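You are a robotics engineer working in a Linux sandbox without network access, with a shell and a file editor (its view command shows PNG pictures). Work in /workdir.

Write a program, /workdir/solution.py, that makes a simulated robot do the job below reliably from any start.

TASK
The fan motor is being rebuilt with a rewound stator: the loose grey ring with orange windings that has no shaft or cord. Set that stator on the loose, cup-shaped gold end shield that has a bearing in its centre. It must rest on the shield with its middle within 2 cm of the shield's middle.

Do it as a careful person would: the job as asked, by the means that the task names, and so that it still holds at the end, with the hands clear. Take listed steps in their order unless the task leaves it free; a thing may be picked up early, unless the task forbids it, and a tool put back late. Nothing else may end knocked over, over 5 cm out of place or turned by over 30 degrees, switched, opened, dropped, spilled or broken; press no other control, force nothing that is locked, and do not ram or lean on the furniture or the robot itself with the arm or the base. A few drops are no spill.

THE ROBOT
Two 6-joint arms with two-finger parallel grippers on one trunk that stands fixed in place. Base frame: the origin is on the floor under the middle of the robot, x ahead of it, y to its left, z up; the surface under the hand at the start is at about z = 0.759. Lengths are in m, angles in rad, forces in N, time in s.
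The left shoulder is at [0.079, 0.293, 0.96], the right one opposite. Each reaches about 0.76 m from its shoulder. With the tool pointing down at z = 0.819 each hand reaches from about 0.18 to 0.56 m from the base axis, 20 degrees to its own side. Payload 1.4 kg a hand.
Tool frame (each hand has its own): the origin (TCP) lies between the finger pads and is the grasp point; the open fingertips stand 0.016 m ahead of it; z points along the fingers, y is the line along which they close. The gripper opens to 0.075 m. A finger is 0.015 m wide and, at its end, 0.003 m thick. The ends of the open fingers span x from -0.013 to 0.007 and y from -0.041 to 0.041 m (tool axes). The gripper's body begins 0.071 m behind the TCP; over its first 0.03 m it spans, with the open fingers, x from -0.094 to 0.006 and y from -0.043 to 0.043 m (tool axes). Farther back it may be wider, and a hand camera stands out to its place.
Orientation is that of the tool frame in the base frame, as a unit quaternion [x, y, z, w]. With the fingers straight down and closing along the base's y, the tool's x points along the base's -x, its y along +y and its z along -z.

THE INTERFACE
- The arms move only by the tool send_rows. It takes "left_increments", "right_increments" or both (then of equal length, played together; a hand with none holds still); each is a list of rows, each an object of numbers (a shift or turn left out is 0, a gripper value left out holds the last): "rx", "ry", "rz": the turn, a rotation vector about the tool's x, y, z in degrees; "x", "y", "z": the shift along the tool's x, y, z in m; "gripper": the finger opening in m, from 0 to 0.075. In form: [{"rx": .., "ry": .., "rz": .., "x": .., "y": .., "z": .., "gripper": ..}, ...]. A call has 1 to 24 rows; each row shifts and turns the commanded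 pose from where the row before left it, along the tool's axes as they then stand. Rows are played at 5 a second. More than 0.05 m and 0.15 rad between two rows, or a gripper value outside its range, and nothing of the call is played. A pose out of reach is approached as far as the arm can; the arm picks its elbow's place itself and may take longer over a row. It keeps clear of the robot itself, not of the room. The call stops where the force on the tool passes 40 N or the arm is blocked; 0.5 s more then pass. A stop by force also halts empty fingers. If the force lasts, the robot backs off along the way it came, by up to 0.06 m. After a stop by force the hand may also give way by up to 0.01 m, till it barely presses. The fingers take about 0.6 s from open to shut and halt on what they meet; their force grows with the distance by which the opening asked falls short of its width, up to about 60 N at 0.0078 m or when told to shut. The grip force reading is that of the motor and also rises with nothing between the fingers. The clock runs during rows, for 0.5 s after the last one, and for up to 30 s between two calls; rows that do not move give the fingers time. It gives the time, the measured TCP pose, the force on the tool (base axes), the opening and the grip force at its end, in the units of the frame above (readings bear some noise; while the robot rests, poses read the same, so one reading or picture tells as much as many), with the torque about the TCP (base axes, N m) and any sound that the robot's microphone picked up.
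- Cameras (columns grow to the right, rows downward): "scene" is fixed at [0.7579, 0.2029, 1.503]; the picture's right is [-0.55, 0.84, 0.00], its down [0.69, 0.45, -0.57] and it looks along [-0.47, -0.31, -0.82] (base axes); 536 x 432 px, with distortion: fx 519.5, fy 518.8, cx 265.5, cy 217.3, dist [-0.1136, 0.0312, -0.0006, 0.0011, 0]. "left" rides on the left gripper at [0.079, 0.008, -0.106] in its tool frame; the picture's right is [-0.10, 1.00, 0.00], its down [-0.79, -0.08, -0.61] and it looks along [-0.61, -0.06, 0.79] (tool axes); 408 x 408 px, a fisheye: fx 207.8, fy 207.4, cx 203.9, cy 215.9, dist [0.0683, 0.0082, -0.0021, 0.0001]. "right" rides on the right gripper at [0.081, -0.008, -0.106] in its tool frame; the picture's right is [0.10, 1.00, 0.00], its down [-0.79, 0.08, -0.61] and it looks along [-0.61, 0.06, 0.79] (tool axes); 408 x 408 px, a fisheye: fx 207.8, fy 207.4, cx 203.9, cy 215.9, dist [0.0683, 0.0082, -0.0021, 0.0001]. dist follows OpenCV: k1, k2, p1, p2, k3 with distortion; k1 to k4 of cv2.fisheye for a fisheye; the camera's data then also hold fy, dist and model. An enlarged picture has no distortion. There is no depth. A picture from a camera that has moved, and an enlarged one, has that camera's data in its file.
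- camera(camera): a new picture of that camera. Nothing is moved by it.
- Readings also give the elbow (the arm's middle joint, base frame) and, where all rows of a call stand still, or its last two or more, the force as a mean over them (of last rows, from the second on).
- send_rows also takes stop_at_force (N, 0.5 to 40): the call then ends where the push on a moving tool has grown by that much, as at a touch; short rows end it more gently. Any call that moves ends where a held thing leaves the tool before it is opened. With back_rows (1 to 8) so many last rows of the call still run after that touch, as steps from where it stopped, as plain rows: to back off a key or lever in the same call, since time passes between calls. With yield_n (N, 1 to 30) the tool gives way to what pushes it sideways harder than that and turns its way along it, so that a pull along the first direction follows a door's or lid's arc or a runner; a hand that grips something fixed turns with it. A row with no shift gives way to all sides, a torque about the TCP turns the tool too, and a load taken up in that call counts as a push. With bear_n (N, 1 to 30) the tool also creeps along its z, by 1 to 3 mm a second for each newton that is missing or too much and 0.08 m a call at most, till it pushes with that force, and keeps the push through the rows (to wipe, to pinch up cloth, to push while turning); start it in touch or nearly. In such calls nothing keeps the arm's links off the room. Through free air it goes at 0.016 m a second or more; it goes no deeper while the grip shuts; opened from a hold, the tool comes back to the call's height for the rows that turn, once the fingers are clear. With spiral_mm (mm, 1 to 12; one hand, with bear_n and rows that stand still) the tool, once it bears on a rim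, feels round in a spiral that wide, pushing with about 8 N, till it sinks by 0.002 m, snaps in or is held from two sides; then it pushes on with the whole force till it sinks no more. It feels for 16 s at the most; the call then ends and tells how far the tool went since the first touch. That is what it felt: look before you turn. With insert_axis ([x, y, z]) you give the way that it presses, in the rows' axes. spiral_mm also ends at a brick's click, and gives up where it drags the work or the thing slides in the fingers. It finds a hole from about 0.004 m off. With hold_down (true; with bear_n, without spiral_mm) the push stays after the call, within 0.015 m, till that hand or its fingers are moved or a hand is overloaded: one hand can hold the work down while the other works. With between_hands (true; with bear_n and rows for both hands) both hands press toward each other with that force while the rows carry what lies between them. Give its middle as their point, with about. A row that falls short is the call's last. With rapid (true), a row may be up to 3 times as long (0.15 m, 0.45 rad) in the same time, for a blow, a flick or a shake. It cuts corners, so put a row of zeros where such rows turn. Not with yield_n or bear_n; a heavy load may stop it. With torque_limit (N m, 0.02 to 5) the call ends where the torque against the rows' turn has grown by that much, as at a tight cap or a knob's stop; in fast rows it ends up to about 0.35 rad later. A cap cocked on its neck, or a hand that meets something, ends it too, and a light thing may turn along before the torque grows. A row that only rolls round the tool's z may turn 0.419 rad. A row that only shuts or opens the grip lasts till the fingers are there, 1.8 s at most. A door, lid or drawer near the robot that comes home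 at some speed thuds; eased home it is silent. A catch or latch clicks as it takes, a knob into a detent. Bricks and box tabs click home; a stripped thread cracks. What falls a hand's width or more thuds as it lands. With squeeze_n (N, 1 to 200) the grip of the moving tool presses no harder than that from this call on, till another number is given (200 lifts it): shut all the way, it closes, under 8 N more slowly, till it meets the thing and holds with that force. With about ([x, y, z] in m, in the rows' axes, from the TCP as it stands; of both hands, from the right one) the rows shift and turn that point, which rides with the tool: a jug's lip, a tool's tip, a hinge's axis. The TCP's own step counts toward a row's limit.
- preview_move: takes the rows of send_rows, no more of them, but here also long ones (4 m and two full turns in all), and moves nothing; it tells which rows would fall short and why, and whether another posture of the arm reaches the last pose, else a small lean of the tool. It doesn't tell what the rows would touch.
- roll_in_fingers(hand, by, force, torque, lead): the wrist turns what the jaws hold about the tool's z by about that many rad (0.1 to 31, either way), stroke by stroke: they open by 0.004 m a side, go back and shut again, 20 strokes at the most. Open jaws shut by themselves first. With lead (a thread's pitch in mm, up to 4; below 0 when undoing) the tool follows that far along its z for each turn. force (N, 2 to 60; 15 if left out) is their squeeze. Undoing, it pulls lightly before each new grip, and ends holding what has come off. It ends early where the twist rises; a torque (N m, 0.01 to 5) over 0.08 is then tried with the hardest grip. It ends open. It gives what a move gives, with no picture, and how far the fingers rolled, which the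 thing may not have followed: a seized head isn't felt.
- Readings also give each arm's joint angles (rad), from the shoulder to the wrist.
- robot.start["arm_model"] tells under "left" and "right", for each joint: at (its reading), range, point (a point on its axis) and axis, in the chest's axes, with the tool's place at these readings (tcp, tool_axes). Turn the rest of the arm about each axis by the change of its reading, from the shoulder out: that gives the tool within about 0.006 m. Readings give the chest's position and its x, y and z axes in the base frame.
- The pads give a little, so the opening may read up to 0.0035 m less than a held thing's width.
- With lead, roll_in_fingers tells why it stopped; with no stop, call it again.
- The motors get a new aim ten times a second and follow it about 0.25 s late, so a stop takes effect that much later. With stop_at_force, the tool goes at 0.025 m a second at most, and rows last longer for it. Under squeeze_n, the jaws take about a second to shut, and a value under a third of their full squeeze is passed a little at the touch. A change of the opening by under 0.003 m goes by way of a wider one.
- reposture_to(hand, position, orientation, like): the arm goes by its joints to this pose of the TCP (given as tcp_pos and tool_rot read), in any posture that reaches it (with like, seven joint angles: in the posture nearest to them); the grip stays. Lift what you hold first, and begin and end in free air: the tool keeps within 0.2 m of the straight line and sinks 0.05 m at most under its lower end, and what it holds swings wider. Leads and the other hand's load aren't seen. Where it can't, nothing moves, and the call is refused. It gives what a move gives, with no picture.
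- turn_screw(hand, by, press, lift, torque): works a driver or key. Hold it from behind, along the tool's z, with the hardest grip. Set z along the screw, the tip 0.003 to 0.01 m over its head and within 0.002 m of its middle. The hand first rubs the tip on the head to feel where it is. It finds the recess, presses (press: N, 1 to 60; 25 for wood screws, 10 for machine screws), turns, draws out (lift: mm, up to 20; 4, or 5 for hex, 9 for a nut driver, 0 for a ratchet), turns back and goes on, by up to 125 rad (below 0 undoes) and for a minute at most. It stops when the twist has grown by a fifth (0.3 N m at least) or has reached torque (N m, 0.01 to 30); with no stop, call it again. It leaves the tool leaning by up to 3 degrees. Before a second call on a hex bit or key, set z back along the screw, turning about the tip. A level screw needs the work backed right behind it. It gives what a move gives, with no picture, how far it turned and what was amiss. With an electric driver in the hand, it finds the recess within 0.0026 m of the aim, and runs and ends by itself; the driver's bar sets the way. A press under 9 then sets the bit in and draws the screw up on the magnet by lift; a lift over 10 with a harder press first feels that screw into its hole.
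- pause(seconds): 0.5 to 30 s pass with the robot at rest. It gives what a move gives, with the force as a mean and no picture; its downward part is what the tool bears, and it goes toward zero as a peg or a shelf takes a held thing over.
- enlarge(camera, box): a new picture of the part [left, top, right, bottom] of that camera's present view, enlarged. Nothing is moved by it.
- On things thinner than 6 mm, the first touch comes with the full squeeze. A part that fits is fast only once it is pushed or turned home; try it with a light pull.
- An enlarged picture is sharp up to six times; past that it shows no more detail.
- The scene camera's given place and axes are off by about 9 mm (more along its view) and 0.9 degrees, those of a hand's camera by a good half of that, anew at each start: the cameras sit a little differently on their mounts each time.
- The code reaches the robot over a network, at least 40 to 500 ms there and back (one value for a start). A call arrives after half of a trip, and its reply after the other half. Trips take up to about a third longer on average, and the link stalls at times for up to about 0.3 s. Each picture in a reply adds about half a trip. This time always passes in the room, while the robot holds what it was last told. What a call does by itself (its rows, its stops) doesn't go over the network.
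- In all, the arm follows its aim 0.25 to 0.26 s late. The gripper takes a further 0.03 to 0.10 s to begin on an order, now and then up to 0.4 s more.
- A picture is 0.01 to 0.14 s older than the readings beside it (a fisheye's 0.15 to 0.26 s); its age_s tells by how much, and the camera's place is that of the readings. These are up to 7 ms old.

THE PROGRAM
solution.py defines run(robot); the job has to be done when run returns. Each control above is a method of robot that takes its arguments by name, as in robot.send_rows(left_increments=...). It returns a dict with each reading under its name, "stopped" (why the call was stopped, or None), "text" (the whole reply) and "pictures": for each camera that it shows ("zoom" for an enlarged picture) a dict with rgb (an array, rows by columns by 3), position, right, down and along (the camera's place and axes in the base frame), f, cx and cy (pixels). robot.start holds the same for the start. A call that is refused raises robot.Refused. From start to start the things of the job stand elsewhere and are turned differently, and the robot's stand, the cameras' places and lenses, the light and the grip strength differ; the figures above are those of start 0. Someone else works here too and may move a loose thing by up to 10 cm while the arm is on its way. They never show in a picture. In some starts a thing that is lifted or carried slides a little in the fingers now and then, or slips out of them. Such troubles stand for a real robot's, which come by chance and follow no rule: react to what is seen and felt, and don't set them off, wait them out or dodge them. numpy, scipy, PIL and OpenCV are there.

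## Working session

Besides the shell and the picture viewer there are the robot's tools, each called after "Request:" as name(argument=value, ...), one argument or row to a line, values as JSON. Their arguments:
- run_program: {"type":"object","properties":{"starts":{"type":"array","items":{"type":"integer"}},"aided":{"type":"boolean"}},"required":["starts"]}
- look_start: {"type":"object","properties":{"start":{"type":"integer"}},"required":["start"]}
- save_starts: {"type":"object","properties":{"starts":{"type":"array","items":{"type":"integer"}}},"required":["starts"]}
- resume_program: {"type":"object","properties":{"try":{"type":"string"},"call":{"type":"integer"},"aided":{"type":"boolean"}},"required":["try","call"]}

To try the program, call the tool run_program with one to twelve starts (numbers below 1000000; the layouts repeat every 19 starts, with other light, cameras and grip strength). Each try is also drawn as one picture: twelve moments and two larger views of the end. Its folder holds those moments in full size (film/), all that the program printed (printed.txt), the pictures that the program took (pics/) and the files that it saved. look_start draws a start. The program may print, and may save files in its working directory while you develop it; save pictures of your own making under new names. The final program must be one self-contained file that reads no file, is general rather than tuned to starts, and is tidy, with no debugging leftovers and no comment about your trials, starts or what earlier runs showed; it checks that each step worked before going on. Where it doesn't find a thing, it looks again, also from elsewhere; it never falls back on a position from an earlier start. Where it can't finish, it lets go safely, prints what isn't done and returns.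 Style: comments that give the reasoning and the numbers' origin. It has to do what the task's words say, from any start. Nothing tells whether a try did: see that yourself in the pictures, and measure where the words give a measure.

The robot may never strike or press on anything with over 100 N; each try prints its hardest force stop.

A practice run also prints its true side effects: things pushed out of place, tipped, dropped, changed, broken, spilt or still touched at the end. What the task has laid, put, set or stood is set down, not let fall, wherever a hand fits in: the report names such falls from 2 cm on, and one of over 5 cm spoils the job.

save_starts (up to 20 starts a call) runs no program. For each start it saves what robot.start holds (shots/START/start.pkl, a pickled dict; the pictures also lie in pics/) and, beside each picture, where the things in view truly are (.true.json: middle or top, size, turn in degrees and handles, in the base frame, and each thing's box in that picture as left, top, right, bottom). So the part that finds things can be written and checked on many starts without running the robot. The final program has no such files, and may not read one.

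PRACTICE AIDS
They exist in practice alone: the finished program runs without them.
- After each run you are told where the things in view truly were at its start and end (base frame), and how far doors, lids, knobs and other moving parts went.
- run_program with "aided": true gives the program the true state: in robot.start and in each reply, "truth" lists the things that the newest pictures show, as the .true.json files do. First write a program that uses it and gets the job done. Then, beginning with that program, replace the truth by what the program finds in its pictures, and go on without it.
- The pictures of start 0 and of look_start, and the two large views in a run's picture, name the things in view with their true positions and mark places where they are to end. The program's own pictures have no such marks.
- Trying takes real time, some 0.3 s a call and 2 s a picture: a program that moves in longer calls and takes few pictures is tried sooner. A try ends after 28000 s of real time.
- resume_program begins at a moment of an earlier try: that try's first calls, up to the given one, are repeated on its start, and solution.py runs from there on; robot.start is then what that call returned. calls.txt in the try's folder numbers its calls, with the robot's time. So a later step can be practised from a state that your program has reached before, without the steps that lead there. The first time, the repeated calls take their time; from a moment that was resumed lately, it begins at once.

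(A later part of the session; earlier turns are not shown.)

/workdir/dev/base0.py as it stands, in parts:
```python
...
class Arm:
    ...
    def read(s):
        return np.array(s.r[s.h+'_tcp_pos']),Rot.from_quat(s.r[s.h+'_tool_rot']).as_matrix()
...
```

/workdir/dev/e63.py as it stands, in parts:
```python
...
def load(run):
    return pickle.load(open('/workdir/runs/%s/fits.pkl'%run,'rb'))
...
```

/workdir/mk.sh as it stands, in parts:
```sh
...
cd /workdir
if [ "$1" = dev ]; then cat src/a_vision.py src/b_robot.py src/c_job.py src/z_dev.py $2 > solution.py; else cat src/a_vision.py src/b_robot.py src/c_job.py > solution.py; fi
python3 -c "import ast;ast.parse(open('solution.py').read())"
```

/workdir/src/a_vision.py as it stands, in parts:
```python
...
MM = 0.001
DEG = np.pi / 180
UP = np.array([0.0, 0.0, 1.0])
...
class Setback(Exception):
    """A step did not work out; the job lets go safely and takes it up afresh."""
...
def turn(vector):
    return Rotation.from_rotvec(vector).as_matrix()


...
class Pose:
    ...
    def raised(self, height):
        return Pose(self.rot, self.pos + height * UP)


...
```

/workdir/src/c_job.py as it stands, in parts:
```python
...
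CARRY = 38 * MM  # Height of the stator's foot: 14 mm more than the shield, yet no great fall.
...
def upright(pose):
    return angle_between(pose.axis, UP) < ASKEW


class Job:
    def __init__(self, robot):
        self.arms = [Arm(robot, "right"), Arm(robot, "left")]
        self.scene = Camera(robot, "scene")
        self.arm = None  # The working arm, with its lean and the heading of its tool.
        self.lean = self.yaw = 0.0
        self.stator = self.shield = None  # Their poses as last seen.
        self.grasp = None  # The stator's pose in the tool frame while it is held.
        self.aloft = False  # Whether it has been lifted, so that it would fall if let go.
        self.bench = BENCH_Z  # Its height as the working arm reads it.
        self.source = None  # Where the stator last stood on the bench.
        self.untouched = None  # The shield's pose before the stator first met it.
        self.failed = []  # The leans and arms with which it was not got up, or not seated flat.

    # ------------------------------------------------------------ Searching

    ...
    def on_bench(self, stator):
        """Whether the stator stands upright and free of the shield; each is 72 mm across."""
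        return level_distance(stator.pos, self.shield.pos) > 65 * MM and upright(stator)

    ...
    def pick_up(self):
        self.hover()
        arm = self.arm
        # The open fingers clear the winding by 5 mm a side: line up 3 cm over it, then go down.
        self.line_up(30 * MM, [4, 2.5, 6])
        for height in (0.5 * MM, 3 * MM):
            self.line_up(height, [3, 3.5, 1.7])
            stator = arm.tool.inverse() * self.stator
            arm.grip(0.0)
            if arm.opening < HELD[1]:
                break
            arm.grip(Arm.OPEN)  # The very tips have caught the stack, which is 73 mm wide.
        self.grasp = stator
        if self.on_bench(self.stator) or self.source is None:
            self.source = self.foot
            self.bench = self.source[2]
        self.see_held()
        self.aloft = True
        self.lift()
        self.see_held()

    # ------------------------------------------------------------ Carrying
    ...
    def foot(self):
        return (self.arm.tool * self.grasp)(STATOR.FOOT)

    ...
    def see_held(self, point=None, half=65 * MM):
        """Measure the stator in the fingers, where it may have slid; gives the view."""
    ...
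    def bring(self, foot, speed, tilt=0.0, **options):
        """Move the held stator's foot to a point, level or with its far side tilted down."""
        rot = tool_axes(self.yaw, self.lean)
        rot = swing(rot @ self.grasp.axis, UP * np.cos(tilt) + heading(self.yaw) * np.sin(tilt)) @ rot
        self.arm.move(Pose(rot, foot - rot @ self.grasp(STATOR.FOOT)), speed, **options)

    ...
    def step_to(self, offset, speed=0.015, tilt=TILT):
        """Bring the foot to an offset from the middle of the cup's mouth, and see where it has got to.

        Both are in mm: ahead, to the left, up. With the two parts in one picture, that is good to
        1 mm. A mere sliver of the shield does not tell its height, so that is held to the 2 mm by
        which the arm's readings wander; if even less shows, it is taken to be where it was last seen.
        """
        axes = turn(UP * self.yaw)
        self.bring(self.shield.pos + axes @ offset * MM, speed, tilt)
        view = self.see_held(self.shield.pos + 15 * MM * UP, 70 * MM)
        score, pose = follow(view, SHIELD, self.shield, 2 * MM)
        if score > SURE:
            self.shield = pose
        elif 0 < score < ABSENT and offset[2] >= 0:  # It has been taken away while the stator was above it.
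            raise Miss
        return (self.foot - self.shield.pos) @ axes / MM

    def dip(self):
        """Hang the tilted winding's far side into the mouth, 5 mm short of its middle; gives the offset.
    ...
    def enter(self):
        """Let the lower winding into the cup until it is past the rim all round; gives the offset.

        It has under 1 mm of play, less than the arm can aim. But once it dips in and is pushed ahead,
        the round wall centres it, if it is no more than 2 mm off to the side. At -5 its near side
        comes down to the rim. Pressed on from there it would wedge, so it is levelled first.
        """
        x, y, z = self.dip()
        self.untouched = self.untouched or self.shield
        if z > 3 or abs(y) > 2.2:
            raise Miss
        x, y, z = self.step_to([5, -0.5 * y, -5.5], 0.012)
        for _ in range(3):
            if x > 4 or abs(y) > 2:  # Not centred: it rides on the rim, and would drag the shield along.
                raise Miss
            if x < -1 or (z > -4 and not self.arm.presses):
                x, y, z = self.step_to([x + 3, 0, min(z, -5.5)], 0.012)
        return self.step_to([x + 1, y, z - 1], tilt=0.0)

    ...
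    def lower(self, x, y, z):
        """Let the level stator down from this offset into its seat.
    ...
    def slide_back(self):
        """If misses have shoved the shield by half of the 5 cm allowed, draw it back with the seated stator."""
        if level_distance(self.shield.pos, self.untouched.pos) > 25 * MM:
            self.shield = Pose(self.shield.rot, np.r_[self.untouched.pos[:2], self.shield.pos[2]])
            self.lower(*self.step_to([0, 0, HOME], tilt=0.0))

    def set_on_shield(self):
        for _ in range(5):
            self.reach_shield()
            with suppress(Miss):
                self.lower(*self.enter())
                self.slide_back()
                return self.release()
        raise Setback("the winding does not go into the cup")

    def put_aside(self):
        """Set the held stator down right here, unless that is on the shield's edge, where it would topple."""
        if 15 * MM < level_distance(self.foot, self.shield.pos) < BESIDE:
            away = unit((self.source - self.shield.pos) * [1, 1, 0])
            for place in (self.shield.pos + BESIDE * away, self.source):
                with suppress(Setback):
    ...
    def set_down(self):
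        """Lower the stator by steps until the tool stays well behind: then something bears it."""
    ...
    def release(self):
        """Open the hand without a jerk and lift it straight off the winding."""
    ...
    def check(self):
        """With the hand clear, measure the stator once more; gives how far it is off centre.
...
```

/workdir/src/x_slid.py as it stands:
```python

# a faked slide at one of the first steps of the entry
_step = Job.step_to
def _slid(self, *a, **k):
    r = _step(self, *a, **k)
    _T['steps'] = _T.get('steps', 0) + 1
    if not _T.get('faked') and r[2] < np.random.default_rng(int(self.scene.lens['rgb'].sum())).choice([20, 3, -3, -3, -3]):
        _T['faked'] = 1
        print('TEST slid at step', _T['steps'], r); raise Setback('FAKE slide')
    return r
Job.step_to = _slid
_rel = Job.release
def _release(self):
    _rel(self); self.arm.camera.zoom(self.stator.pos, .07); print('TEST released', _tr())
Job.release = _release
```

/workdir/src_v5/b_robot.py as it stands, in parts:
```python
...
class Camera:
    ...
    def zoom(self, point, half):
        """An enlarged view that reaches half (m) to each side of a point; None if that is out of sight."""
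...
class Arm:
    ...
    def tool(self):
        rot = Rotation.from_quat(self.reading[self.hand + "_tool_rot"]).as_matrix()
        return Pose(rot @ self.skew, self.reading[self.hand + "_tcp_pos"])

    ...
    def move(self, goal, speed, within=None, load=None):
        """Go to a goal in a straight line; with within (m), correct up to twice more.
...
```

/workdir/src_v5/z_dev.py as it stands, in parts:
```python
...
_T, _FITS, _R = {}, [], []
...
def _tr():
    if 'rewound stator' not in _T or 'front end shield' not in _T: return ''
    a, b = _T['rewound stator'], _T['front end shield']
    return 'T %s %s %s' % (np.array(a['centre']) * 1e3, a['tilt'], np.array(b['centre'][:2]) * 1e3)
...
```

Request:
run_program(
  starts=[1249,1254,1258,1262,1264,1265,1267,1269,1272],
  aided=true,
)

```text
start 1249: the program ran to its end; ended at 159 s after 154 calls; force stops 0; side effects: none; picture: runs/039_start1249/film.png
truly, at the start (base frame, m): rewound stator middle [0.575, -0.176, 0.782], turned -75.0 degrees; front end shield middle [0.401, 0.084, 0.771], turned 141.0 degrees; plain yoke clamp middle [0.629, 0.175, 0.763], turned 67.0 degrees; worn bearing middle [0.52, 0.367, 0.763], turned -45.0 degrees; left front guard clip middle [0.464, 0.453, 0.838], turned to 90.0 degrees (shut 0.0, open 90.0); motor cover middle [0.55, 0.46, 0.865], turned 42.0 degrees
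truly, at the end (base frame, m): rewound stator middle [0.399, 0.09, 0.79], turned -41.0 degrees; front end shield middle [0.399, 0.09, 0.771], turned 142.0 degrees; long self-tapping screw middle [0.58, 0.169, 0.763], turned -109.0 degrees; motor screw middle [0.617, 0.188, 0.763], turned 138.0 degrees; plain yoke clamp middle [0.629, 0.175, 0.763], turned 67.0 degrees; worn bearing middle [0.52, 0.367, 0.763], turned -45.0 degrees; left front guard clip middle [0.464, 0.453, 0.838], turned to 90.0 degrees (shut 0.0, open 90.0); motor cover middle [0.55, 0.46, 0.865], turned 42.0 degrees; right front guard clip middle [0.659, 0.407, 0.815], turned to 90.0 degrees (shut 0.0, open 90.0); green motor lead middle [0.792, 0.221, 0.768]; motor cowl middle [0.597, 0.464, 0.815], turned -50.0 degrees
truly, parts that move: left front guard clip turns from 0 (shut) to 90 (open) degrees: 90 at the start, 90 to 90 on the way, 90 at the end; meter switch turns from 0 (shut) to 90 (open) degrees: 0 at the start, 0 to 0 on the way, 0 at the end; right front guard clip turns from 0 (shut) to 90 (open) degrees: 90 at the start, 90 to 90 on the way, 90 at the end; rotor shaft turns from 0 (shut) to 360 (open) degrees: 0 at the start, 0 to 0 on the way, 0 at the end
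choose_posture right lean 40 yaw 14
TEST slid at step 9 [ 0.3  0.  -5.5]
Setback: FAKE slide.
TEST released T [411.  96. 793.] 3 [412.  97.]
choose_posture right lean 36 yaw 49
choose_posture right lean 36 yaw 50
enter True
enter True
TEST released T [399.  90. 790.] 0 [399.  90.]
Done: the stator rests in the end shield, 4 mm off its middle.

start 1254: the program ran to its end; ended at 134 s after 118 calls; force stops 0; side effects: none; picture: runs/039_start1254/film.png
truly, at the start (base frame, m): rewound stator middle [0.558, -0.098, 0.782], turned 14.0 degrees; front end shield middle [0.45, 0.059, 0.771], turned 143.0 degrees; long self-tapping screw middle [0.58, 0.169, 0.763], turned -109.0 degrees; motor screw middle [0.617, 0.188, 0.763], turned 138.0 degrees; plain yoke clamp middle [0.629, 0.175, 0.763], turned 67.0 degrees; worn bearing middle [0.52, 0.367, 0.763], turned -45.0 degrees; left front guard clip middle [0.464, 0.453, 0.838], turned to 90.0 degrees (shut 0.0, open 90.0); motor cover middle [0.55, 0.46, 0.865], turned 42.0 degrees
truly, at the end (base frame, m): rewound stator middle [0.453, 0.063, 0.79], turned 35.0 degrees; front end shield middle [0.453, 0.062, 0.771], turned 140.0 degrees; long self-tapping screw middle [0.58, 0.169, 0.763], turned -109.0 degrees; motor screw middle [0.617, 0.188, 0.763], turned 138.0 degrees; plain yoke clamp middle [0.629, 0.175, 0.763], turned 67.0 degrees; worn bearing middle [0.52, 0.367, 0.763], turned -45.0 degrees; left front guard clip middle [0.464, 0.453, 0.838], turned to 90.0 degrees (shut 0.0, open 90.0); green motor lead middle [0.792, 0.221, 0.768]; cross-head screwdriver middle [0.832, 0.164, 0.771], turned 88.0 degrees; steel-bushed yoke clamp middle [0.838, 0.056, 0.763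], turned 5.0 degrees; motor cover middle [0.55, 0.46, 0.865], turned 42.0 degrees; rear end shield middle [0.769, 0.328, 0.797], turned -46.0 degrees; wound stator middle [0.791, 0.305, 0.797], turned -46.0 degrees; rotor shaft middle [0.794, 0.303, 0.797], turned to 0.0 degrees (shut 0.0, open 360.0); motor cowl middle [0.597, 0.464, 0.815], turned -50.0 degrees
truly, parts that move: left front guard clip turns from 0 (shut) to 90 (open) degrees: 90 at the start, 90 to 90 on the way, 90 at the end; meter switch turns from 0 (shut) to 90 (open) degrees: 0 at the start, 0 to 0 on the way, 0 at the end; rotor shaft turns from 0 (shut) to 360 (open) degrees: 0 at the start, 0 to 0 on the way, 0 at the end; right front guard clip turns from 0 (shut) to 90 (open) degrees: 90 at the start, 90 to 90 on the way, 90 at the end
choose_posture right lean 40 yaw 21
TEST slid at step 2 [-6.7 -0.   0.2]
Setback: FAKE slide.
TEST released T [450.  59. 790.] 0 [449.  58.]
choose_posture right lean 40 yaw 43
enter True
TEST released T [453.  63. 790.] 0 [453.  62.]
Done: the stator rests in the end shield, 2 mm off its middle.

start 1258: the program ran to its end; ended at 163 s after 201 calls; force stops 0; side effects: none; picture: runs/039_start1258/film.png
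truly, at the start (base frame, m): rewound stator middle [0.274, -0.399, 0.782], turned 143.0 degrees; front end shield middle [0.248, -0.113, 0.771], turned 42.0 degrees; plain yoke clamp middle [0.568, -0.271, 0.763], turned 22.0 degrees
truly, at the end (base frame, m): rewound stator middle [0.249, -0.111, 0.79], turned -152.0 degrees; front end shield middle [0.249, -0.111, 0.771], turned 43.0 degrees; long self-tapping screw middle [0.529, -0.24, 0.763], turned -154.0 degrees; motor screw middle [0.569, -0.253, 0.763], turned 93.0 degrees; plain yoke clamp middle [0.568, -0.271, 0.763], turned 22.0 degrees
truly, parts that move: meter switch turns from 0 (shut) to 90 (open) degrees: 0 at the start, 0 to 0 on the way, 0 at the end
choose_posture right lean 20 yaw -29
choose_posture right lean 10 yaw -27
TEST slid at step 3 [-3.8  1.5  1.8]
Setback: FAKE slide.
TEST released T [ 248. -112.  790.] 0 [ 248. -112.]
choose_posture right lean 0 yaw 34
choose_posture right lean 20 yaw 48
enter True
TEST released T [ 249. -111.  790.] 0 [ 249. -111.]
Done: the stator rests in the end shield, 1 mm off its middle.

start 1262: the program ran to its end; ended at 206 s after 176 calls; force stops 0; side effects: none; picture: runs/039_start1262/film.png
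truly, at the start (base frame, m): rewound stator middle [0.232, -0.461, 0.782], turned 141.0 degrees; front end shield middle [0.339, -0.056, 0.771], turned -50.0 degrees; long self-tapping screw middle [0.529, -0.241, 0.763], turned -154.0 degrees; plain yoke clamp middle [0.568, -0.271, 0.763], turned 22.0 degrees; motor screw middle [0.569, -0.253, 0.763], turned 93.0 degrees; left front guard clip middle [0.648, 0.042, 0.838], turned to 90.0 degrees (shut 0.0, open 90.0); worn bearing middle [0.627, -0.058, 0.763], turned -90.0 degrees; steel-bushed yoke clamp middle [0.632, -0.504, 0.763], turned -40.0 degrees; cross-head screwdriver middle [0.705, -0.422, 0.771], turned 43.0 degrees; fibre spacer middle [0.67, -0.265, 0.761], turned -115.0 degrees; motor cover middle [0.714, -0.014, 0.865], turned -3.0 degrees
truly, at the end (base frame, m): rewound stator middle [0.345, -0.053, 0.79], turned -122.0 degrees; front end shield middle [0.345, -0.053, 0.771], turned -48.0 degrees; long self-tapping screw middle [0.529, -0.241, 0.763], turned -154.0 degrees; worn bearing middle [0.627, -0.058, 0.763], turned -90.0 degrees; left front guard clip middle [0.648, 0.042, 0.838], turned to 90.0 degrees (shut 0.0, open 90.0); motor screw middle [0.569, -0.253, 0.763], turned 93.0 degrees; plain yoke clamp middle [0.568, -0.271, 0.763], turned 22.0 degrees; motor cover middle [0.714, -0.014, 0.865], turned -3.0 degrees; fibre spacer middle [0.67, -0.265, 0.761], turned -115.0 degrees; motor cowl middle [0.75, -0.045, 0.815], turned -95.0 degrees; motor screw middle [0.734, -0.128, 0.763], turned 103.0 degrees; right front guard clip middle [0.754, -0.128, 0.815], turned to 90.0 degrees (shut 0.0, open 90.0); motor screw middle [0.744, -0.146, 0.763], turned -67.0 degrees
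truly, parts that move: left front guard clip turns from 0 (shut) to 90 (open) degrees: 90 at the start, 90 to 90 on the way, 90 at the end; meter switch turns from 0 (shut) to 90 (open) degrees: 0 at the start, 0 to 0 on the way, 0 at the end; right front guard clip turns from 0 (shut) to 90 (open) degrees: 90 at the start, 90 to 90 on the way, 90 at the end
choose_posture right lean 20 yaw -62
choose_posture right lean 20 yaw -58
Setback: the stator has slid in the fingers.
TEST released T [ 295. -212.  782.] 0 [339. -56.]
choose_posture right lean 20 yaw 20
TEST slid at step 1 [-3.8  0.4 14.7]
Setback: FAKE slide.
TEST released T [343. -53. 790.] 0 [342. -54.]
choose_posture right lean 20 yaw 41
enter True
TEST released T [345. -53. 790.] 0 [345. -53.]
Done: the stator rests in the end shield, 0 mm off its middle.

start 1264: the program ran to its end; ended at 140 s after 120 calls; force stops 0; side effects: none; picture: runs/039_start1264/film.png
truly, at the start (base frame, m): rewound stator middle [0.525, -0.15, 0.782], turned -45.0 degrees; front end shield middle [0.458, -0.005, 0.771], turned -10.0 degrees
truly, at the end (base frame, m): rewound stator middle [0.463, 0.0, 0.79], turned -28.0 degrees; front end shield middle [0.463, -0.001, 0.771], turned -13.0 degrees; motor screw middle [0.687, 0.189, 0.763], turned 138.0 degrees; plain yoke clamp middle [0.699, 0.175, 0.763], turned 67.0 degrees
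truly, parts that move: left front guard clip turns from 0 (shut) to 90 (open) degrees: 90 at the start, 90 to 90 on the way, 90 at the end
choose_posture right lean 28 yaw 19
TEST slid at step 4 [ 0.1 -0.1 -7.2]
Setback: FAKE slide.
TEST released T [461.  -3. 790.] 0 [460.  -3.]
choose_posture right lean 32 yaw 37
enter True
TEST released T [463.   0. 790.] 0 [463.  -1.]
Done: the stator rests in the end shield, 1 mm off its middle.

start 1265: the program ran to its end; ended at 139 s after 120 calls; force stops 0; side effects: none; picture: runs/039_start1265/film.png
truly, at the start (base frame, m): rewound stator middle [0.542, -0.175, 0.782], turned -168.0 degrees; front end shield middle [0.448, 0.051, 0.771], turned -177.0 degrees; plain yoke clamp middle [0.629, 0.175, 0.763], turned 67.0 degrees; worn bearing middle [0.52, 0.367, 0.763], turned -45.0 degrees
truly, at the end (base frame, m): rewound stator middle [0.449, 0.05, 0.79], turned -135.0 degrees; front end shield middle [0.448, 0.049, 0.771], turned 180.0 degrees; long self-tapping screw middle [0.58, 0.169, 0.763], turned -109.0 degrees; motor screw middle [0.617, 0.188, 0.763], turned 138.0 degrees; plain yoke clamp middle [0.629, 0.175, 0.763], turned 67.0 degrees; worn bearing middle [0.52, 0.367, 0.763], turned -45.0 degrees; lead ends middle [0.8, 0.139, 0.761], turned -45.0 degrees; green motor lead middle [0.792, 0.221, 0.768]; left front guard clip middle [0.464, 0.453, 0.838], turned to 90.0 degrees (shut 0.0, open 90.0); cross-head screwdriver middle [0.832, 0.164, 0.771], turned 88.0 degrees; steel-bushed yoke clamp middle [0.838, 0.056, 0.763], turned 5.0 degrees; motor cover middle [0.55, 0.46, 0.865], turned 42.0 degrees; rear end shield middle [0.769, 0.328, 0.797], turned -46.0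 degrees; wound stator middle [0.791, 0.305, 0.797], turned -46.0 degrees; rotor shaft middle [0.794, 0.303, 0.797], turned to 0.0 degrees (shut 0.0, open 360.0)
truly, parts that move: left front guard clip turns from 0 (shut) to 90 (open) degrees: 90 at the start, 90 to 90 on the way, 90 at the end; meter switch turns from 0 (shut) to 90 (open) degrees: 0 at the start, 0 to 0 on the way, 0 at the end; right front guard clip turns from 0 (shut) to 90 (open) degrees: 90 at the start, 90 to 90 on the way, 90 at the end; rotor shaft turns from 0 (shut) to 360 (open) degrees: 0 at the start, 0 to 0 on the way, 0 at the end
choose_posture right lean 44 yaw 15
choose_posture right lean 40 yaw 15
TEST slid at step 3 [-3.5  2.6  2.3]
Setback: FAKE slide.
TEST released T [448.  49. 790.] 0 [448.  48.]
choose_posture right lean 40 yaw 41
enter True
TEST released T [449.  50. 790.] 0 [448.  49.]
Done: the stator rests in the end shield, 1 mm off its middle.

start 1267: the program ran to its end; ended at 157 s after 135 calls; force stops 0; side effects: none; picture: runs/039_start1267/film.png
truly, at the start (base frame, m): rewound stator middle [0.456, -0.07, 0.782], turned -48.0 degrees; front end shield middle [0.414, 0.11, 0.771], turned -16.0 degrees; long self-tapping screw middle [0.579, 0.169, 0.763], turned -109.0 degrees; motor screw middle [0.616, 0.189, 0.763], turned 138.0 degrees; worn bearing middle [0.519, 0.367, 0.763], turned -45.0 degrees; left front guard clip middle [0.464, 0.453, 0.838], turned to 90.0 degrees (shut 0.0, open 90.0); plain yoke clamp middle [0.629, 0.175, 0.763], turned 67.0 degrees; motor cover middle [0.55, 0.46, 0.865], turned 42.0 degrees
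truly, at the end (base frame, m): rewound stator middle [0.426, 0.122, 0.79], turned -29.0 degrees; front end shield middle [0.425, 0.122, 0.771], turned -14.0 degrees; long self-tapping screw middle [0.579, 0.169, 0.763], turned -109.0 degrees; motor screw middle [0.616, 0.189, 0.763], turned 138.0 degrees; plain yoke clamp middle [0.629, 0.175, 0.763], turned 67.0 degrees; worn bearing middle [0.519, 0.367, 0.763], turned -45.0 degrees; fibre spacer middle [0.697, 0.251, 0.761], turned -70.0 degrees; left front guard clip middle [0.464, 0.453, 0.838], turned to 90.0 degrees (shut 0.0, open 90.0); motor cover middle [0.55, 0.46, 0.865], turned 42.0 degrees; motor cowl middle [0.597, 0.464, 0.815], turned -50.0 degrees; green motor lead middle [0.792, 0.221, 0.768]; rear end shield middle [0.769, 0.328, 0.797], turned -46.0 degrees; wound stator middle [0.79, 0.305, 0.797], turned -46.0 degrees; cross-head screwdriver middle [0.832, 0.165, 0.771], turned 88.0 degrees; rotor shaft middle [0.793, 0.303, 0.797], turned to 0.0 degrees (shut 0.0, open 360.0); steel-bushed yoke clamp middle [0.838, 0.056, 0.763], turned 5.0 degrees
truly, parts that move: left front guard clip turns from 0 (shut) to 90 (open) degrees: 90 at the start, 90 to 90 on the way, 90 at the end; right front guard clip turns from 0 (shut) to 90 (open) degrees: 90 at the start, 90 to 90 on the way, 90 at the end; rotor shaft turns from 0 (shut) to 360 (open) degrees: 0 at the start, 0 to 0 on the way, 0 at the end
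choose_posture right lean 44 yaw 26
choose_posture right lean 44 yaw 31
TEST slid at step 4 [ 1.2  0.6 -7.2]
Setback: FAKE slide.
TEST released T [423. 120. 790.] 0 [423. 119.]
choose_posture right lean 44 yaw 49
choose_posture right lean 44 yaw 49
enter True
TEST released T [426. 122. 790.] 0 [425. 122.]
Done: the stator rests in the end shield, 3 mm off its middle.

start 1269: the program ran to its end; ended at 162 s after 130 calls; force stops 0; side effects: none; picture: runs/039_start1269/film.png
truly, at the start (base frame, m): rewound stator middle [0.561, -0.097, 0.782], turned 175.0 degrees; front end shield middle [0.439, -0.056, 0.771], turned 83.0 degrees; long self-tapping screw middle [0.58, 0.169, 0.763], turned -109.0 degrees; plain yoke clamp middle [0.629, 0.175, 0.763], turned 67.0 degrees; worn bearing middle [0.52, 0.367, 0.763], turned -45.0 degrees; left front guard clip middle [0.464, 0.453, 0.838], turned to 90.0 degrees (shut 0.0, open 90.0); motor cover middle [0.55, 0.46, 0.865], turned 42.0 degrees
truly, at the end (base frame, m): rewound stator middle [0.454, -0.051, 0.79], turned -176.0 degrees; front end shield middle [0.453, -0.05, 0.771], turned 79.0 degrees; long self-tapping screw middle [0.58, 0.169, 0.763], turned -109.0 degrees; plain yoke clamp middle [0.629, 0.175, 0.763], turned 67.0 degrees; left front guard clip middle [0.464, 0.453, 0.838], turned to 90.0 degrees (shut 0.0, open 90.0); cross-head screwdriver middle [0.832, 0.164, 0.771], turned 88.0 degrees; worn bearing middle [0.52, 0.367, 0.763], turned -45.0 degrees
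truly, parts that move: left front guard clip turns from 0 (shut) to 90 (open) degrees: 90 at the start, 90 to 90 on the way, 90 at the end; meter switch turns from 0 (shut) to 90 (open) degrees: 0 at the start, 0 to 0 on the way, 0 at the end
choose_posture right lean 32 yaw 20
choose_posture right lean 36 yaw 22
TEST slid at step 5 [-0.1 -0.2 -6.9]
Setback: FAKE slide.
TEST released T [451. -51. 790.] 0 [450. -51.]
choose_posture right lean 24 yaw 31
choose_posture right lean 24 yaw 32
enter True
TEST released T [454. -51. 790.] 0 [453. -50.]
Done: the stator rests in the end shield, 1 mm off its middle.

start 1272: the program ran to its end; ended at 186 s after 177 calls; force stops 0; side effects: none; picture: runs/039_start1272/film.png
truly, at the start (base frame, m): rewound stator middle [0.547, -0.032, 0.782], turned 139.0 degrees; front end shield middle [0.447, 0.065, 0.771], turned 24.0 degrees; left front guard clip middle [0.499, 0.488, 0.838], turned to 90.0 degrees (shut 0.0, open 90.0); worn bearing middle [0.555, 0.402, 0.763], turned -45.0 degrees; plain yoke clamp middle [0.664, 0.211, 0.763], turned 67.0 degrees; motor cover middle [0.585, 0.495, 0.865], turned 42.0 degrees; motor cowl middle [0.633, 0.5, 0.815], turned -50.0 degrees
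truly, at the end (base frame, m): rewound stator middle [0.461, 0.079, 0.79], turned 150.0 degrees; front end shield middle [0.46, 0.078, 0.771], turned 15.0 degrees; long self-tapping screw middle [0.615, 0.204, 0.763], turned -109.0 degrees; motor screw middle [0.652, 0.224, 0.763], turned 138.0 degrees; plain yoke clamp middle [0.664, 0.211, 0.763], turned 67.0 degrees; lead ends middle [0.835, 0.175, 0.761], turned -45.0 degrees; left front guard clip middle [0.499, 0.488, 0.838], turned to 90.0 degrees (shut 0.0, open 90.0); green motor lead middle [0.827, 0.257, 0.768]; cross-head screwdriver middle [0.867, 0.2, 0.771], turned 88.0 degrees; steel-bushed yoke clamp middle [0.874, 0.091, 0.763], turned 5.0 degrees; motor cover middle [0.585, 0.495, 0.865], turned 42.0 degrees
truly, parts that move: left front guard clip turns from 0 (shut) to 90 (open) degrees: 90 at the start, 90 to 90 on the way, 90 at the end; right front guard clip turns from 0 (shut) to 90 (open) degrees: 90 at the start, 90 to 90 on the way, 90 at the end; rotor shaft turns from 0 (shut) to 360 (open) degrees: 0 at the start, 0 to 0 on the way, 0 at the end
choose_posture right lean 44 yaw 29
TEST slid at step 4 [-0.4 -0.  -7.9]
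Setback: FAKE slide.
TEST released T [456.  75. 790.] 0 [455.  75.]
choose_posture right lean 40 yaw 44
choose_posture right lean 40 yaw 44
Setback: the stator has slid in the fingers.
TEST released T [461.  83. 806.] 0 [456.  75.]
choose_posture right lean 44 yaw 45
choose_posture right lean 44 yaw 44
enter True
TEST released T [461.  79. 790.] 0 [460.  78.]
Done: the stator rests in the end shield, 1 mm off its middle.
```

```bash
cd /workdir; python3 - <<'E'
def sub(f,a,b):
    s=open(f).read(); assert s.count(a)==1,(f,a,s.count(a)); open(f,'w').write(s.replace(a,b))
C='src/c_job.py'
sub(C,'''            with suppress(Miss):
                self.lower(*self.enter())
                self.slide_back()
                return self.release()
''','''            try:
                self.lower(*self.enter())
                self.slide_back()
            except Miss:
                continue
            except Setback as setback:  # Let down level over the cup, it may well find its seat; check() tells.
                print(f"Setback: {setback}.")
                self.put_aside()
            return self.release()
''')
E
./mk.sh dev src/x_slid.py
```

```text
(no output)
```

Request:
run_program(
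  starts=[1274,1275,1276,1280,1285,1289],
  aided=true,
)

```text
start 1274: the program ran to its end; ended at 191 s after 147 calls; force stops 0; side effects: front shield was pushed out of place; picture: runs/040_start1274/film.png
truly, at the start (base frame, m): rewound stator middle [0.268, -0.387, 0.782], turned 124.0 degrees; front end shield middle [0.309, -0.171, 0.771], turned -149.0 degrees; left front guard clip middle [0.648, 0.042, 0.838], turned to 90.0 degrees (shut 0.0, open 90.0); steel-bushed yoke clamp middle [0.632, -0.504, 0.763], turned -40.0 degrees; cross-head screwdriver middle [0.705, -0.422, 0.771], turned 43.0 degrees
truly, at the end (base frame, m): rewound stator middle [0.355, -0.142, 0.79], turned -179.0 degrees; front end shield middle [0.354, -0.142, 0.771], turned -152.0 degrees; plain yoke clamp middle [0.568, -0.271, 0.763], turned 22.0 degrees; motor cover middle [0.714, -0.014, 0.865], turned -3.0 degrees; motor cowl middle [0.75, -0.044, 0.815], turned -95.0 degrees; lead ends middle [0.664, -0.418, 0.761], turned -90.0 degrees; green motor lead middle [0.716, -0.353, 0.768]
truly, parts that move: left front guard clip turns from 0 (shut) to 90 (open) degrees: 90 at the start, 90 to 90 on the way, 90 at the end; rotor shaft turns from 0 (shut) to 360 (open) degrees: 0 at the start, 0 to 0 on the way, 0 at the end; right front guard clip turns from 0 (shut) to 90 (open) degrees: 90 at the start, 90 to 90 on the way, 90 at the end
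choose_posture right lean 20 yaw -26
TEST slid at step 1 [-4.   0.9 14.8]
Setback: FAKE slide.
TEST released T [ 310. -170.  797.] 5 [ 308. -171.]
Setback: the stator does not lie flat in the end shield.
TEST released T [ 310. -170.  797.] 5 [ 308. -171.]
choose_posture right lean 24 yaw 29
enter True
TEST released T [ 355. -142.  790.] 0 [ 354. -142.]
Done: the stator rests in the end shield, 1 mm off its middle.

start 1275: the program ran to its end; ended at 77 s after 67 calls; force stops 0; side effects: none; picture: runs/040_start1275/film.png
truly, at the start (base frame, m): rewound stator middle [0.625, -0.107, 0.782], turned 2.0 degrees; front end shield middle [0.359, 0.123, 0.771], turned -68.0 degrees; worn bearing middle [0.555, 0.402, 0.763], turned -45.0 degrees; left front guard clip middle [0.499, 0.488, 0.838], turned to 90.0 degrees (shut 0.0, open 90.0); plain yoke clamp middle [0.664, 0.21, 0.763], turned 67.0 degrees; motor cover middle [0.585, 0.495, 0.865], turned 42.0 degrees
truly, at the end (base frame, m): rewound stator middle [0.36, 0.118, 0.79], turned 38.0 degrees; front end shield middle [0.36, 0.119, 0.771], turned -67.0 degrees; long self-tapping screw middle [0.615, 0.204, 0.763], turned -109.0 degrees; motor screw middle [0.652, 0.224, 0.763], turned 138.0 degrees; plain yoke clamp middle [0.664, 0.21, 0.763], turned 67.0 degrees; worn bearing middle [0.555, 0.402, 0.763], turned -45.0 degrees; left front guard clip middle [0.499, 0.488, 0.838], turned to 90.0 degrees (shut 0.0, open 90.0); fibre spacer middle [0.732, 0.286, 0.761], turned -70.0 degrees; motor cover middle [0.585, 0.495, 0.865], turned 42.0 degrees
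truly, parts that move: left front guard clip turns from 0 (shut) to 90 (open) degrees: 90 at the start, 90 to 90 on the way, 90 at the end; meter switch turns from 0 (shut) to 90 (open) degrees: 0 at the start, 0 to 0 on the way, 0 at the end; right front guard clip turns from 0 (shut) to 90 (open) degrees: 90 at the start, 90 to 90 on the way, 90 at the end
choose_posture right lean 44 yaw 19
choose_posture right lean 44 yaw 19
Setback: the stator has slid in the fingers.
TEST released T [360. 118. 790.] 0 [360. 119.]
Done: the stator rests in the end shield, 6 mm off its middle.

start 1276: the program ran to its end; ended at 185 s after 139 calls; force stops 0; side effects: none; picture: runs/040_start1276/film.png
truly, at the start (base frame, m): rewound stator middle [0.533, -0.201, 0.782], turned 99.0 degrees; front end shield middle [0.369, 0.151, 0.771], turned 75.0 degrees; plain yoke clamp middle [0.629, 0.175, 0.763], turned 67.0 degrees; worn bearing middle [0.519, 0.367, 0.763], turned -45.0 degrees; left front guard clip middle [0.464, 0.453, 0.838], turned to 90.0 degrees (shut 0.0, open 90.0); motor cover middle [0.55, 0.46, 0.865], turned 42.0 degrees
truly, at the end (base frame, m): rewound stator middle [0.371, 0.15, 0.79], turned 164.0 degrees; front end shield middle [0.371, 0.15, 0.771], turned 72.0 degrees; long self-tapping screw middle [0.579, 0.169, 0.763], turned -109.0 degrees; motor screw middle [0.616, 0.189, 0.763], turned 138.0 degrees; plain yoke clamp middle [0.629, 0.175, 0.763], turned 67.0 degrees; worn bearing middle [0.519, 0.367, 0.763], turned -45.0 degrees; left front guard clip middle [0.464, 0.453, 0.838], turned to 90.0 degrees (shut 0.0, open 90.0); motor cover middle [0.55, 0.46, 0.865], turned 42.0 degrees; motor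 screw middle [0.645, 0.394, 0.763], turned 148.0 degrees; right front guard clip middle [0.659, 0.408, 0.815], turned to 90.0 degrees (shut 0.0, open 90.0); motor cowl middle [0.597, 0.464, 0.815], turned -50.0 degrees; motor screw middle [0.664, 0.388, 0.763], turned -22.0 degrees; rear fan guard middle [0.586, 0.529, 0.835], turned -44.0 degrees
truly, parts that move: left front guard clip turns from 0 (shut) to 90 (open) degrees: 90 at the start, 90 to 90 on the way, 90 at the end; meter switch turns from 0 (shut) to 90 (open) degrees: 0 at the start, 0 to 0 on the way, 0 at the end; right front guard clip turns from 0 (shut) to 90 (open) degrees: 90 at the start, 90 to 90 on the way, 90 at the end; rotor shaft turns from 0 (shut) to 360 (open) degrees: 0 at the start, 0 to 0 on the way, 0 at the end
choose_posture right lean 44 yaw 12
TEST slid at step 2 [-4.7  0.8  0.8]
Setback: FAKE slide.
TEST released T [369. 145. 800.] 16 [369. 149.]
Setback: the stator does not lie flat in the end shield.
TEST released T [369. 145. 800.] 16 [369. 149.]
choose_posture right lean 48 yaw 26
choose_posture right lean 48 yaw 25
enter True
TEST released T [371. 150. 790.] 0 [371. 150.]
Done: the stator rests in the end shield, 3 mm off its middle.

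start 1280: the program ran to its end; ended at 117 s after 107 calls; force stops 0; side effects: none; picture: runs/040_start1280/film.png
truly, at the start (base frame, m): rewound stator middle [0.215, -0.377, 0.782], turned 171.0 degrees; front end shield middle [0.259, -0.176, 0.771], turned -155.0 degrees; long self-tapping screw middle [0.529, -0.241, 0.763], turned -154.0 degrees; plain yoke clamp middle [0.568, -0.271, 0.763], turned 22.0 degrees; motor screw middle [0.569, -0.253, 0.763], turned 93.0 degrees
truly, at the end (base frame, m): rewound stator middle [0.259, -0.175, 0.79], turned -126.0 degrees; front end shield middle [0.259, -0.175, 0.771], turned -153.0 degrees; long self-tapping screw middle [0.529, -0.241, 0.763], turned -154.0 degrees; motor screw middle [0.569, -0.253, 0.763], turned 93.0 degrees; plain yoke clamp middle [0.568, -0.271, 0.763], turned 22.0 degrees; worn bearing middle [0.627, -0.058, 0.763], turned -90.0 degrees; left front guard clip middle [0.648, 0.042, 0.838], turned to 90.0 degrees (shut 0.0, open 90.0)
truly, parts that move: left front guard clip turns from 0 (shut) to 90 (open) degrees: 90 at the start, 90 to 90 on the way, 90 at the end
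choose_posture right lean 0 yaw -29
choose_posture right lean -10 yaw -24
TEST slid at step 6 [-0.5  0.1 -4. ]
Setback: FAKE slide.
TEST released T [ 259. -175.  790.] 0 [ 259. -175.]
Done: the stator rests in the end shield, 0 mm off its middle.

start 1285: the program ran to its end; ended at 196 s after 139 calls; force stops 0; side effects: none; picture: runs/040_start1285/film.png
truly, at the start (base frame, m): rewound stator middle [0.62, -0.037, 0.782], turned 9.0 degrees; front end shield middle [0.39, 0.036, 0.771], turned 50.0 degrees; left front guard clip middle [0.534, 0.453, 0.838], turned to 90.0 degrees (shut 0.0, open 90.0); worn bearing middle [0.59, 0.367, 0.763], turned -45.0 degrees; long self-tapping screw middle [0.65, 0.169, 0.763], turned -109.0 degrees; motor screw middle [0.687, 0.189, 0.763], turned 138.0 degrees; motor cover middle [0.62, 0.46, 0.865], turned 42.0 degrees; plain yoke clamp middle [0.699, 0.175, 0.763], turned 67.0 degrees; motor cowl middle [0.668, 0.464, 0.815], turned -50.0 degrees
truly, at the end (base frame, m): rewound stator middle [0.406, 0.047, 0.79], turned 30.0 degrees; front end shield middle [0.406, 0.047, 0.771], turned 46.0 degrees; long self-tapping screw middle [0.65, 0.169, 0.763], turned -109.0 degrees; motor screw middle [0.687, 0.189, 0.763], turned 138.0 degrees; plain yoke clamp middle [0.699, 0.175, 0.763], turned 67.0 degrees; worn bearing middle [0.59, 0.367, 0.763], turned -45.0 degrees; left front guard clip middle [0.534, 0.453, 0.838], turned to 90.0 degrees (shut 0.0, open 90.0)
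truly, parts that move: left front guard clip turns from 0 (shut) to 90 (open) degrees: 90 at the start, 90 to 90 on the way, 90 at the end; rotor shaft turns from 0 (shut) to 360 (open) degrees: 0 at the start, 0 to 0 on the way, 0 at the end
choose_posture right lean 40 yaw 25
choose_posture right lean 44 yaw 26
TEST slid at step 4 [ 0.6  0.1 -7.8]
Setback: FAKE slide.
TEST released T [401.  46. 790.] 0 [401.  45.]
Setback: the stator does not lie flat in the end shield.
TEST released T [401.  46. 790.] 0 [401.  45.]
choose_posture right lean 28 yaw 47
choose_posture right lean 28 yaw 46
enter True
TEST released T [406.  47. 790.] 0 [406.  47.]
Done: the stator rests in the end shield, 2 mm off its middle.

start 1289: the program ran to its end; ended at 187 s after 141 calls; force stops 0; side effects: none; picture: runs/040_start1289/film.png
truly, at the start (base frame, m): rewound stator middle [0.483, -0.083, 0.782], turned 155.0 degrees; front end shield middle [0.38, 0.218, 0.771], turned -130.0 degrees; left front guard clip middle [0.499, 0.488, 0.838], turned to 90.0 degrees (shut 0.0, open 90.0); worn bearing middle [0.555, 0.402, 0.763], turned -45.0 degrees; motor screw middle [0.652, 0.224, 0.763], turned 138.0 degrees; plain yoke clamp middle [0.664, 0.21, 0.763], turned 67.0 degrees
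truly, at the end (base frame, m): rewound stator middle [0.397, 0.214, 0.79], turned -178.0 degrees; front end shield middle [0.396, 0.214, 0.771], turned -133.0 degrees; worn bearing middle [0.555, 0.402, 0.763], turned -45.0 degrees; motor screw middle [0.652, 0.224, 0.763], turned 138.0 degrees; left front guard clip middle [0.499, 0.488, 0.838], turned to 90.0 degrees (shut 0.0, open 90.0); plain yoke clamp middle [0.664, 0.21, 0.763], turned 67.0 degrees; motor cover middle [0.585, 0.495, 0.865], turned 42.0 degrees; motor cowl middle [0.633, 0.499, 0.815], turned -50.0 degrees; rear fan guard middle [0.621, 0.565, 0.835], turned -44.0 degrees; fan yoke middle [0.622, 0.562, 0.817], turned -7.0 degrees; fan propeller middle [0.699, 0.553, 0.841], turned 17.0 degrees; front fan guard middle [0.633, 0.568, 0.785], turned -48.0 degrees
truly, parts that move: left front guard clip turns from 0 (shut) to 90 (open) degrees: 90 at the start, 90 to 90 on the way, 90 at the end; right front guard clip turns from 0 (shut) to 90 (open) degrees: 90 at the start, 90 to 90 on the way, 90 at the end; rotor shaft turns from 0 (shut) to 360 (open) degrees: 0 at the start, 0 to 0 on the way, 0 at the end
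choose_posture left lean 48 yaw -44
choose_posture left lean 40 yaw -43
TEST slid at step 3 [-4.8  0.9  0.9]
Setback: FAKE slide.
TEST released T [394. 214. 790.] 0 [393. 215.]
Setback: the stator does not lie flat in the end shield.
TEST released T [394. 214. 790.] 0 [393. 215.]
choose_posture left lean 20 yaw -15
choose_posture left lean 20 yaw -15
enter True
TEST released T [397. 214. 790.] 0 [396. 214.]
Done: the stator rests in the end shield, 3 mm off its middle.
```

```bash
cd /workdir/dev; python3 - <<'E'
import pickle
F=pickle.load(open('/workdir/runs/040_start1274/fits.pkl','rb'))
for i,f in enumerate(F[8:40],8):
    a,b=f['truth']['rewound stator'],f['truth']['front end shield']; print(i,f['tag'],f['part'],'%.2f'%f['score'],a['centre'],a['tilt'],b['centre'],b['tilt'])
E
grep -n "set_down\|step_to" ../runs/040_start1274/log.txt | head -4 | cut -c1-150; grep "set_down\|step_to" ../runs/040_start1285/log.txt | head -6| cut -c1-150;  grep "set_down\|step_to" ../runs/040_start1289/log.txt | head -5| cut -c1-150
```

```text
8 track stator 0.68 [0.342, -0.142, 0.817] 1 [0.309, -0.171, 0.771] 0
9 locate end shield 0.72 [0.342, -0.142, 0.817] 1 [0.309, -0.171, 0.771] 0
10 track stator 0.65 [0.307, -0.171, 0.822] 8 [0.309, -0.171, 0.771] 0
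11 follow end shield 0.71 [0.307, -0.171, 0.822] 8 [0.309, -0.171, 0.771] 0
12 track stator 0.67 [0.31, -0.17, 0.797] 5 [0.308, -0.171, 0.771] 0
13 locate stator 0.67 [0.31, -0.17, 0.797] 5 [0.308, -0.171, 0.771] 0
14 locate stator 0.67 [0.31, -0.17, 0.797] 5 [0.308, -0.171, 0.771] 0
15 track stator 0.65 [0.31, -0.17, 0.797] 5 [0.308, -0.171, 0.771] 0
16 track stator 0.64 [0.31, -0.17, 0.797] 5 [0.308, -0.171, 0.771] 0
17 track stator 0.66 [0.31, -0.17, 0.797] 5 [0.309, -0.171, 0.771] 0
18 track stator 0.69 [0.309, -0.171, 0.82] 6 [0.308, -0.172, 0.793] 1
19 track stator 0.72 [0.344, -0.151, 0.822] 0 [0.345, -0.151, 0.796] 5
20 locate end shield 0.33 [0.344, -0.151, 0.822] 0 [0.345, -0.151, 0.796] 5
21 locate end shield 0.28 [0.345, -0.151, 0.823] 1 [0.351, -0.144, 0.771] 0
22 locate end shield 0.00 [0.346, -0.151, 0.823] 1 [0.351, -0.144, 0.771] 0
23 locate end shield 0.00 [0.346, -0.151, 0.823] 1 [0.351, -0.144, 0.771] 0
24 locate end shield 0.24 [0.346, -0.151, 0.823] 1 [0.351, -0.144, 0.771] 0
25 locate end shield 0.29 [0.346, -0.151, 0.823] 1 [0.351, -0.144, 0.771] 0
26 track stator 0.66 [0.343, -0.153, 0.821] 1 [0.351, -0.144, 0.771] 0
27 locate end shield 0.39 [0.343, -0.153, 0.821] 1 [0.351, -0.144, 0.771] 0
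28 locate end shield 0.00 [0.343, -0.153, 0.821] 1 [0.351, -0.144, 0.771] 0
29 locate end shield 0.24 [0.343, -0.153, 0.821] 1 [0.351, -0.144, 0.771] 0
30 locate end shield 0.00 [0.343, -0.153, 0.821] 1 [0.351, -0.144, 0.771] 0
31 locate end shield 0.30 [0.343, -0.153, 0.821] 1 [0.351, -0.144, 0.771] 0
32 track stator 0.62 [0.309, -0.098, 0.819] 0 [0.351, -0.144, 0.771] 0
33 locate end shield 0.66 [0.309, -0.098, 0.819] 0 [0.351, -0.144, 0.771] 0
34 track stator 0.69 [0.428, -0.169, 0.821] 2 [0.351, -0.144, 0.771] 0
35 locate end shield 0.73 [0.428, -0.169, 0.821] 2 [0.351, -0.144, 0.771] 0
36 track stator 0.65 [0.386, -0.132, 0.821] 1 [0.351, -0.144, 0.771] 0
37 locate end shield 0.67 [0.386, -0.132, 0.821] 1 [0.351, -0.144, 0.771] 0
38 track stator 0.65 [0.349, -0.146, 0.824] 7 [0.351, -0.144, 0.771] 0
39 follow end shield 0.73 [0.349, -0.146, 0.824] 7 [0.351, -0.144, 0.771] 0
22:step_to [-5.  0. 15.] -> [-4.   0.9 14.8] true [-4.9  1.  16. ] F [2.5, 2.9, -4.1] elbow 2.23
25:set_down [ 313.3 -160.8  776.8]
72:step_to [-5.  0. 15.] -> [-4.8 -1.  17. ] true [-5.5 -0.8 18. ] F [1.3, -0.6, -5.0] elbow 2.12
76:step_to [-5.  0.  0.] -> [-3.6 -0.2  0.2] true [-4.2 -0.4  1. ] F [-0.1, -0.8, -0.9] elbow 2.15
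step_to [-5.  0. 15.] -> [-2.6  2.4 16.3] true [-3.4  2.1 17. ] F [2.9, 5.0, -5.0] elbow 1.87
step_to [-3.   0.  16.3] -> [-3.2  0.5 17.2] true [-4.6  0.  18. ] F [-3.7, -3.3, -3.0] elbow 1.85
step_to [-5.  0.  0.] -> [-4.4 -0.5  0.5] true [-6.1 -1.3  1. ] F [0.7, 0.0, -1.3] elbow 1.88
step_to [ 5.   0.3 -5.5] -> [ 0.6  0.1 -7.8] true [-0.4 -0.1 -7. ] F [-3.6, -4.7, -2.5] elbow 1.85
set_down [401.9  58.4 775.4]
step_to [-5.  0. 15.] -> [-4.5  1.  16.6] true [-5.3  0.8 18. ] F [-3.3, -2.5, -4.3] elbow 1.33
step_to [-5.  0. 15.] -> [-5.5  1.7 16.1] true [-5.7  1.4 17. ] F [3.1, -2.2, -3.6] elbow 2.43
step_to [-5.5  0.  16.1] -> [-6.1  0.5 16.1] true [-6.4  0.2 16. ] F [2.3, -0.1, -4.0] elbow 2.43
step_to [-5.  0.  0.] -> [-4.8  0.9  0.9] true [-5.4  0.4  1. ] F [-1.0, 1.1, -1.7] elbow 2.46
set_down [399.  210.2 772.8]
step_to [-5.  0. 15.] -> [-4.9 -0.2 14.9] true [-6.1 -0.8 16. ] F [-3.8, 0.8, -3.9] elbow 1.96
```

```bash
cd /workdir; python3 - <<'E'
def sub(f,a,b):
    s=open(f).read(); assert s.count(a)==1,(f,a,s.count(a)); open(f,'w').write(s.replace(a,b))
C='src/c_job.py'
sub(C,'''        x, y, z = self.dip()
        self.untouched = self.untouched or self.shield
''','''        self.untouched = self.untouched or self.shield
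        x, y, z = self.dip()
''')
sub(C,'''            raise Miss
        return (self.foot - self.shield.pos) @ axes / MM
''','''            self.untouched = None
            raise Miss
        return (self.foot - self.shield.pos) @ axes / MM
''')
sub(C,'''        self.see_held()
        self.aloft = True
''','''        self.see_held()
        if upright(self.stator) and not self.on_bench(self.stator):
            self.set_down()  # Wedged in the cup, it would lift the shield; levelled and pressed, it comes free.
        self.aloft = True
''')
E
cat > src/x_wedge.py <<'E'

# wedge the tilted stator in the cup and let go
_step = Job.step_to
def _slid(self, *a, **k):
    r = _step(self, *a, **k)
    if not _T.get('faked') and r[2] < -3:
        _T['faked'] = 1
        self.bring(self.shield.pos + turn(UP * self.yaw) @ [r[0] - 1, r[1], -9] * MM, .015, 11 * DEG)
        for _ in range(2): self.arm.move(self.arm.tool.raised(-6 * MM), 0.03)
        self.release(); raise _Out('FAKE wedge')
    return r
class _Out(Exception): pass
Job.step_to = _slid
_att = Job.attempt
def _attempt(self):
    try: return _att(self)
    except _Out as e: raise Setback(str(e))
Job.attempt = _attempt
_rel = Job.release
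def _release(self):
    _rel(self); self.arm.camera.zoom(self.stator.pos, .07); print('TEST released', _tr())
Job.release = _release
_lift = Job.lift
def _lifted(self):
    if not _T.get('faked') or self.bench + CARRY - self.foot[2] < 8 * MM: return _lift(self)
    self.arm.camera.zoom(self.foot, .07); a = _tr(); _lift(self); self.arm.camera.zoom(self.foot, .07)
    print('TEST lift from', a, 'shield z', _T['front end shield']['centre'][2])
Job.lift = _lifted
E
./mk.sh dev src/x_wedge.py
```

```text
(no output)
```

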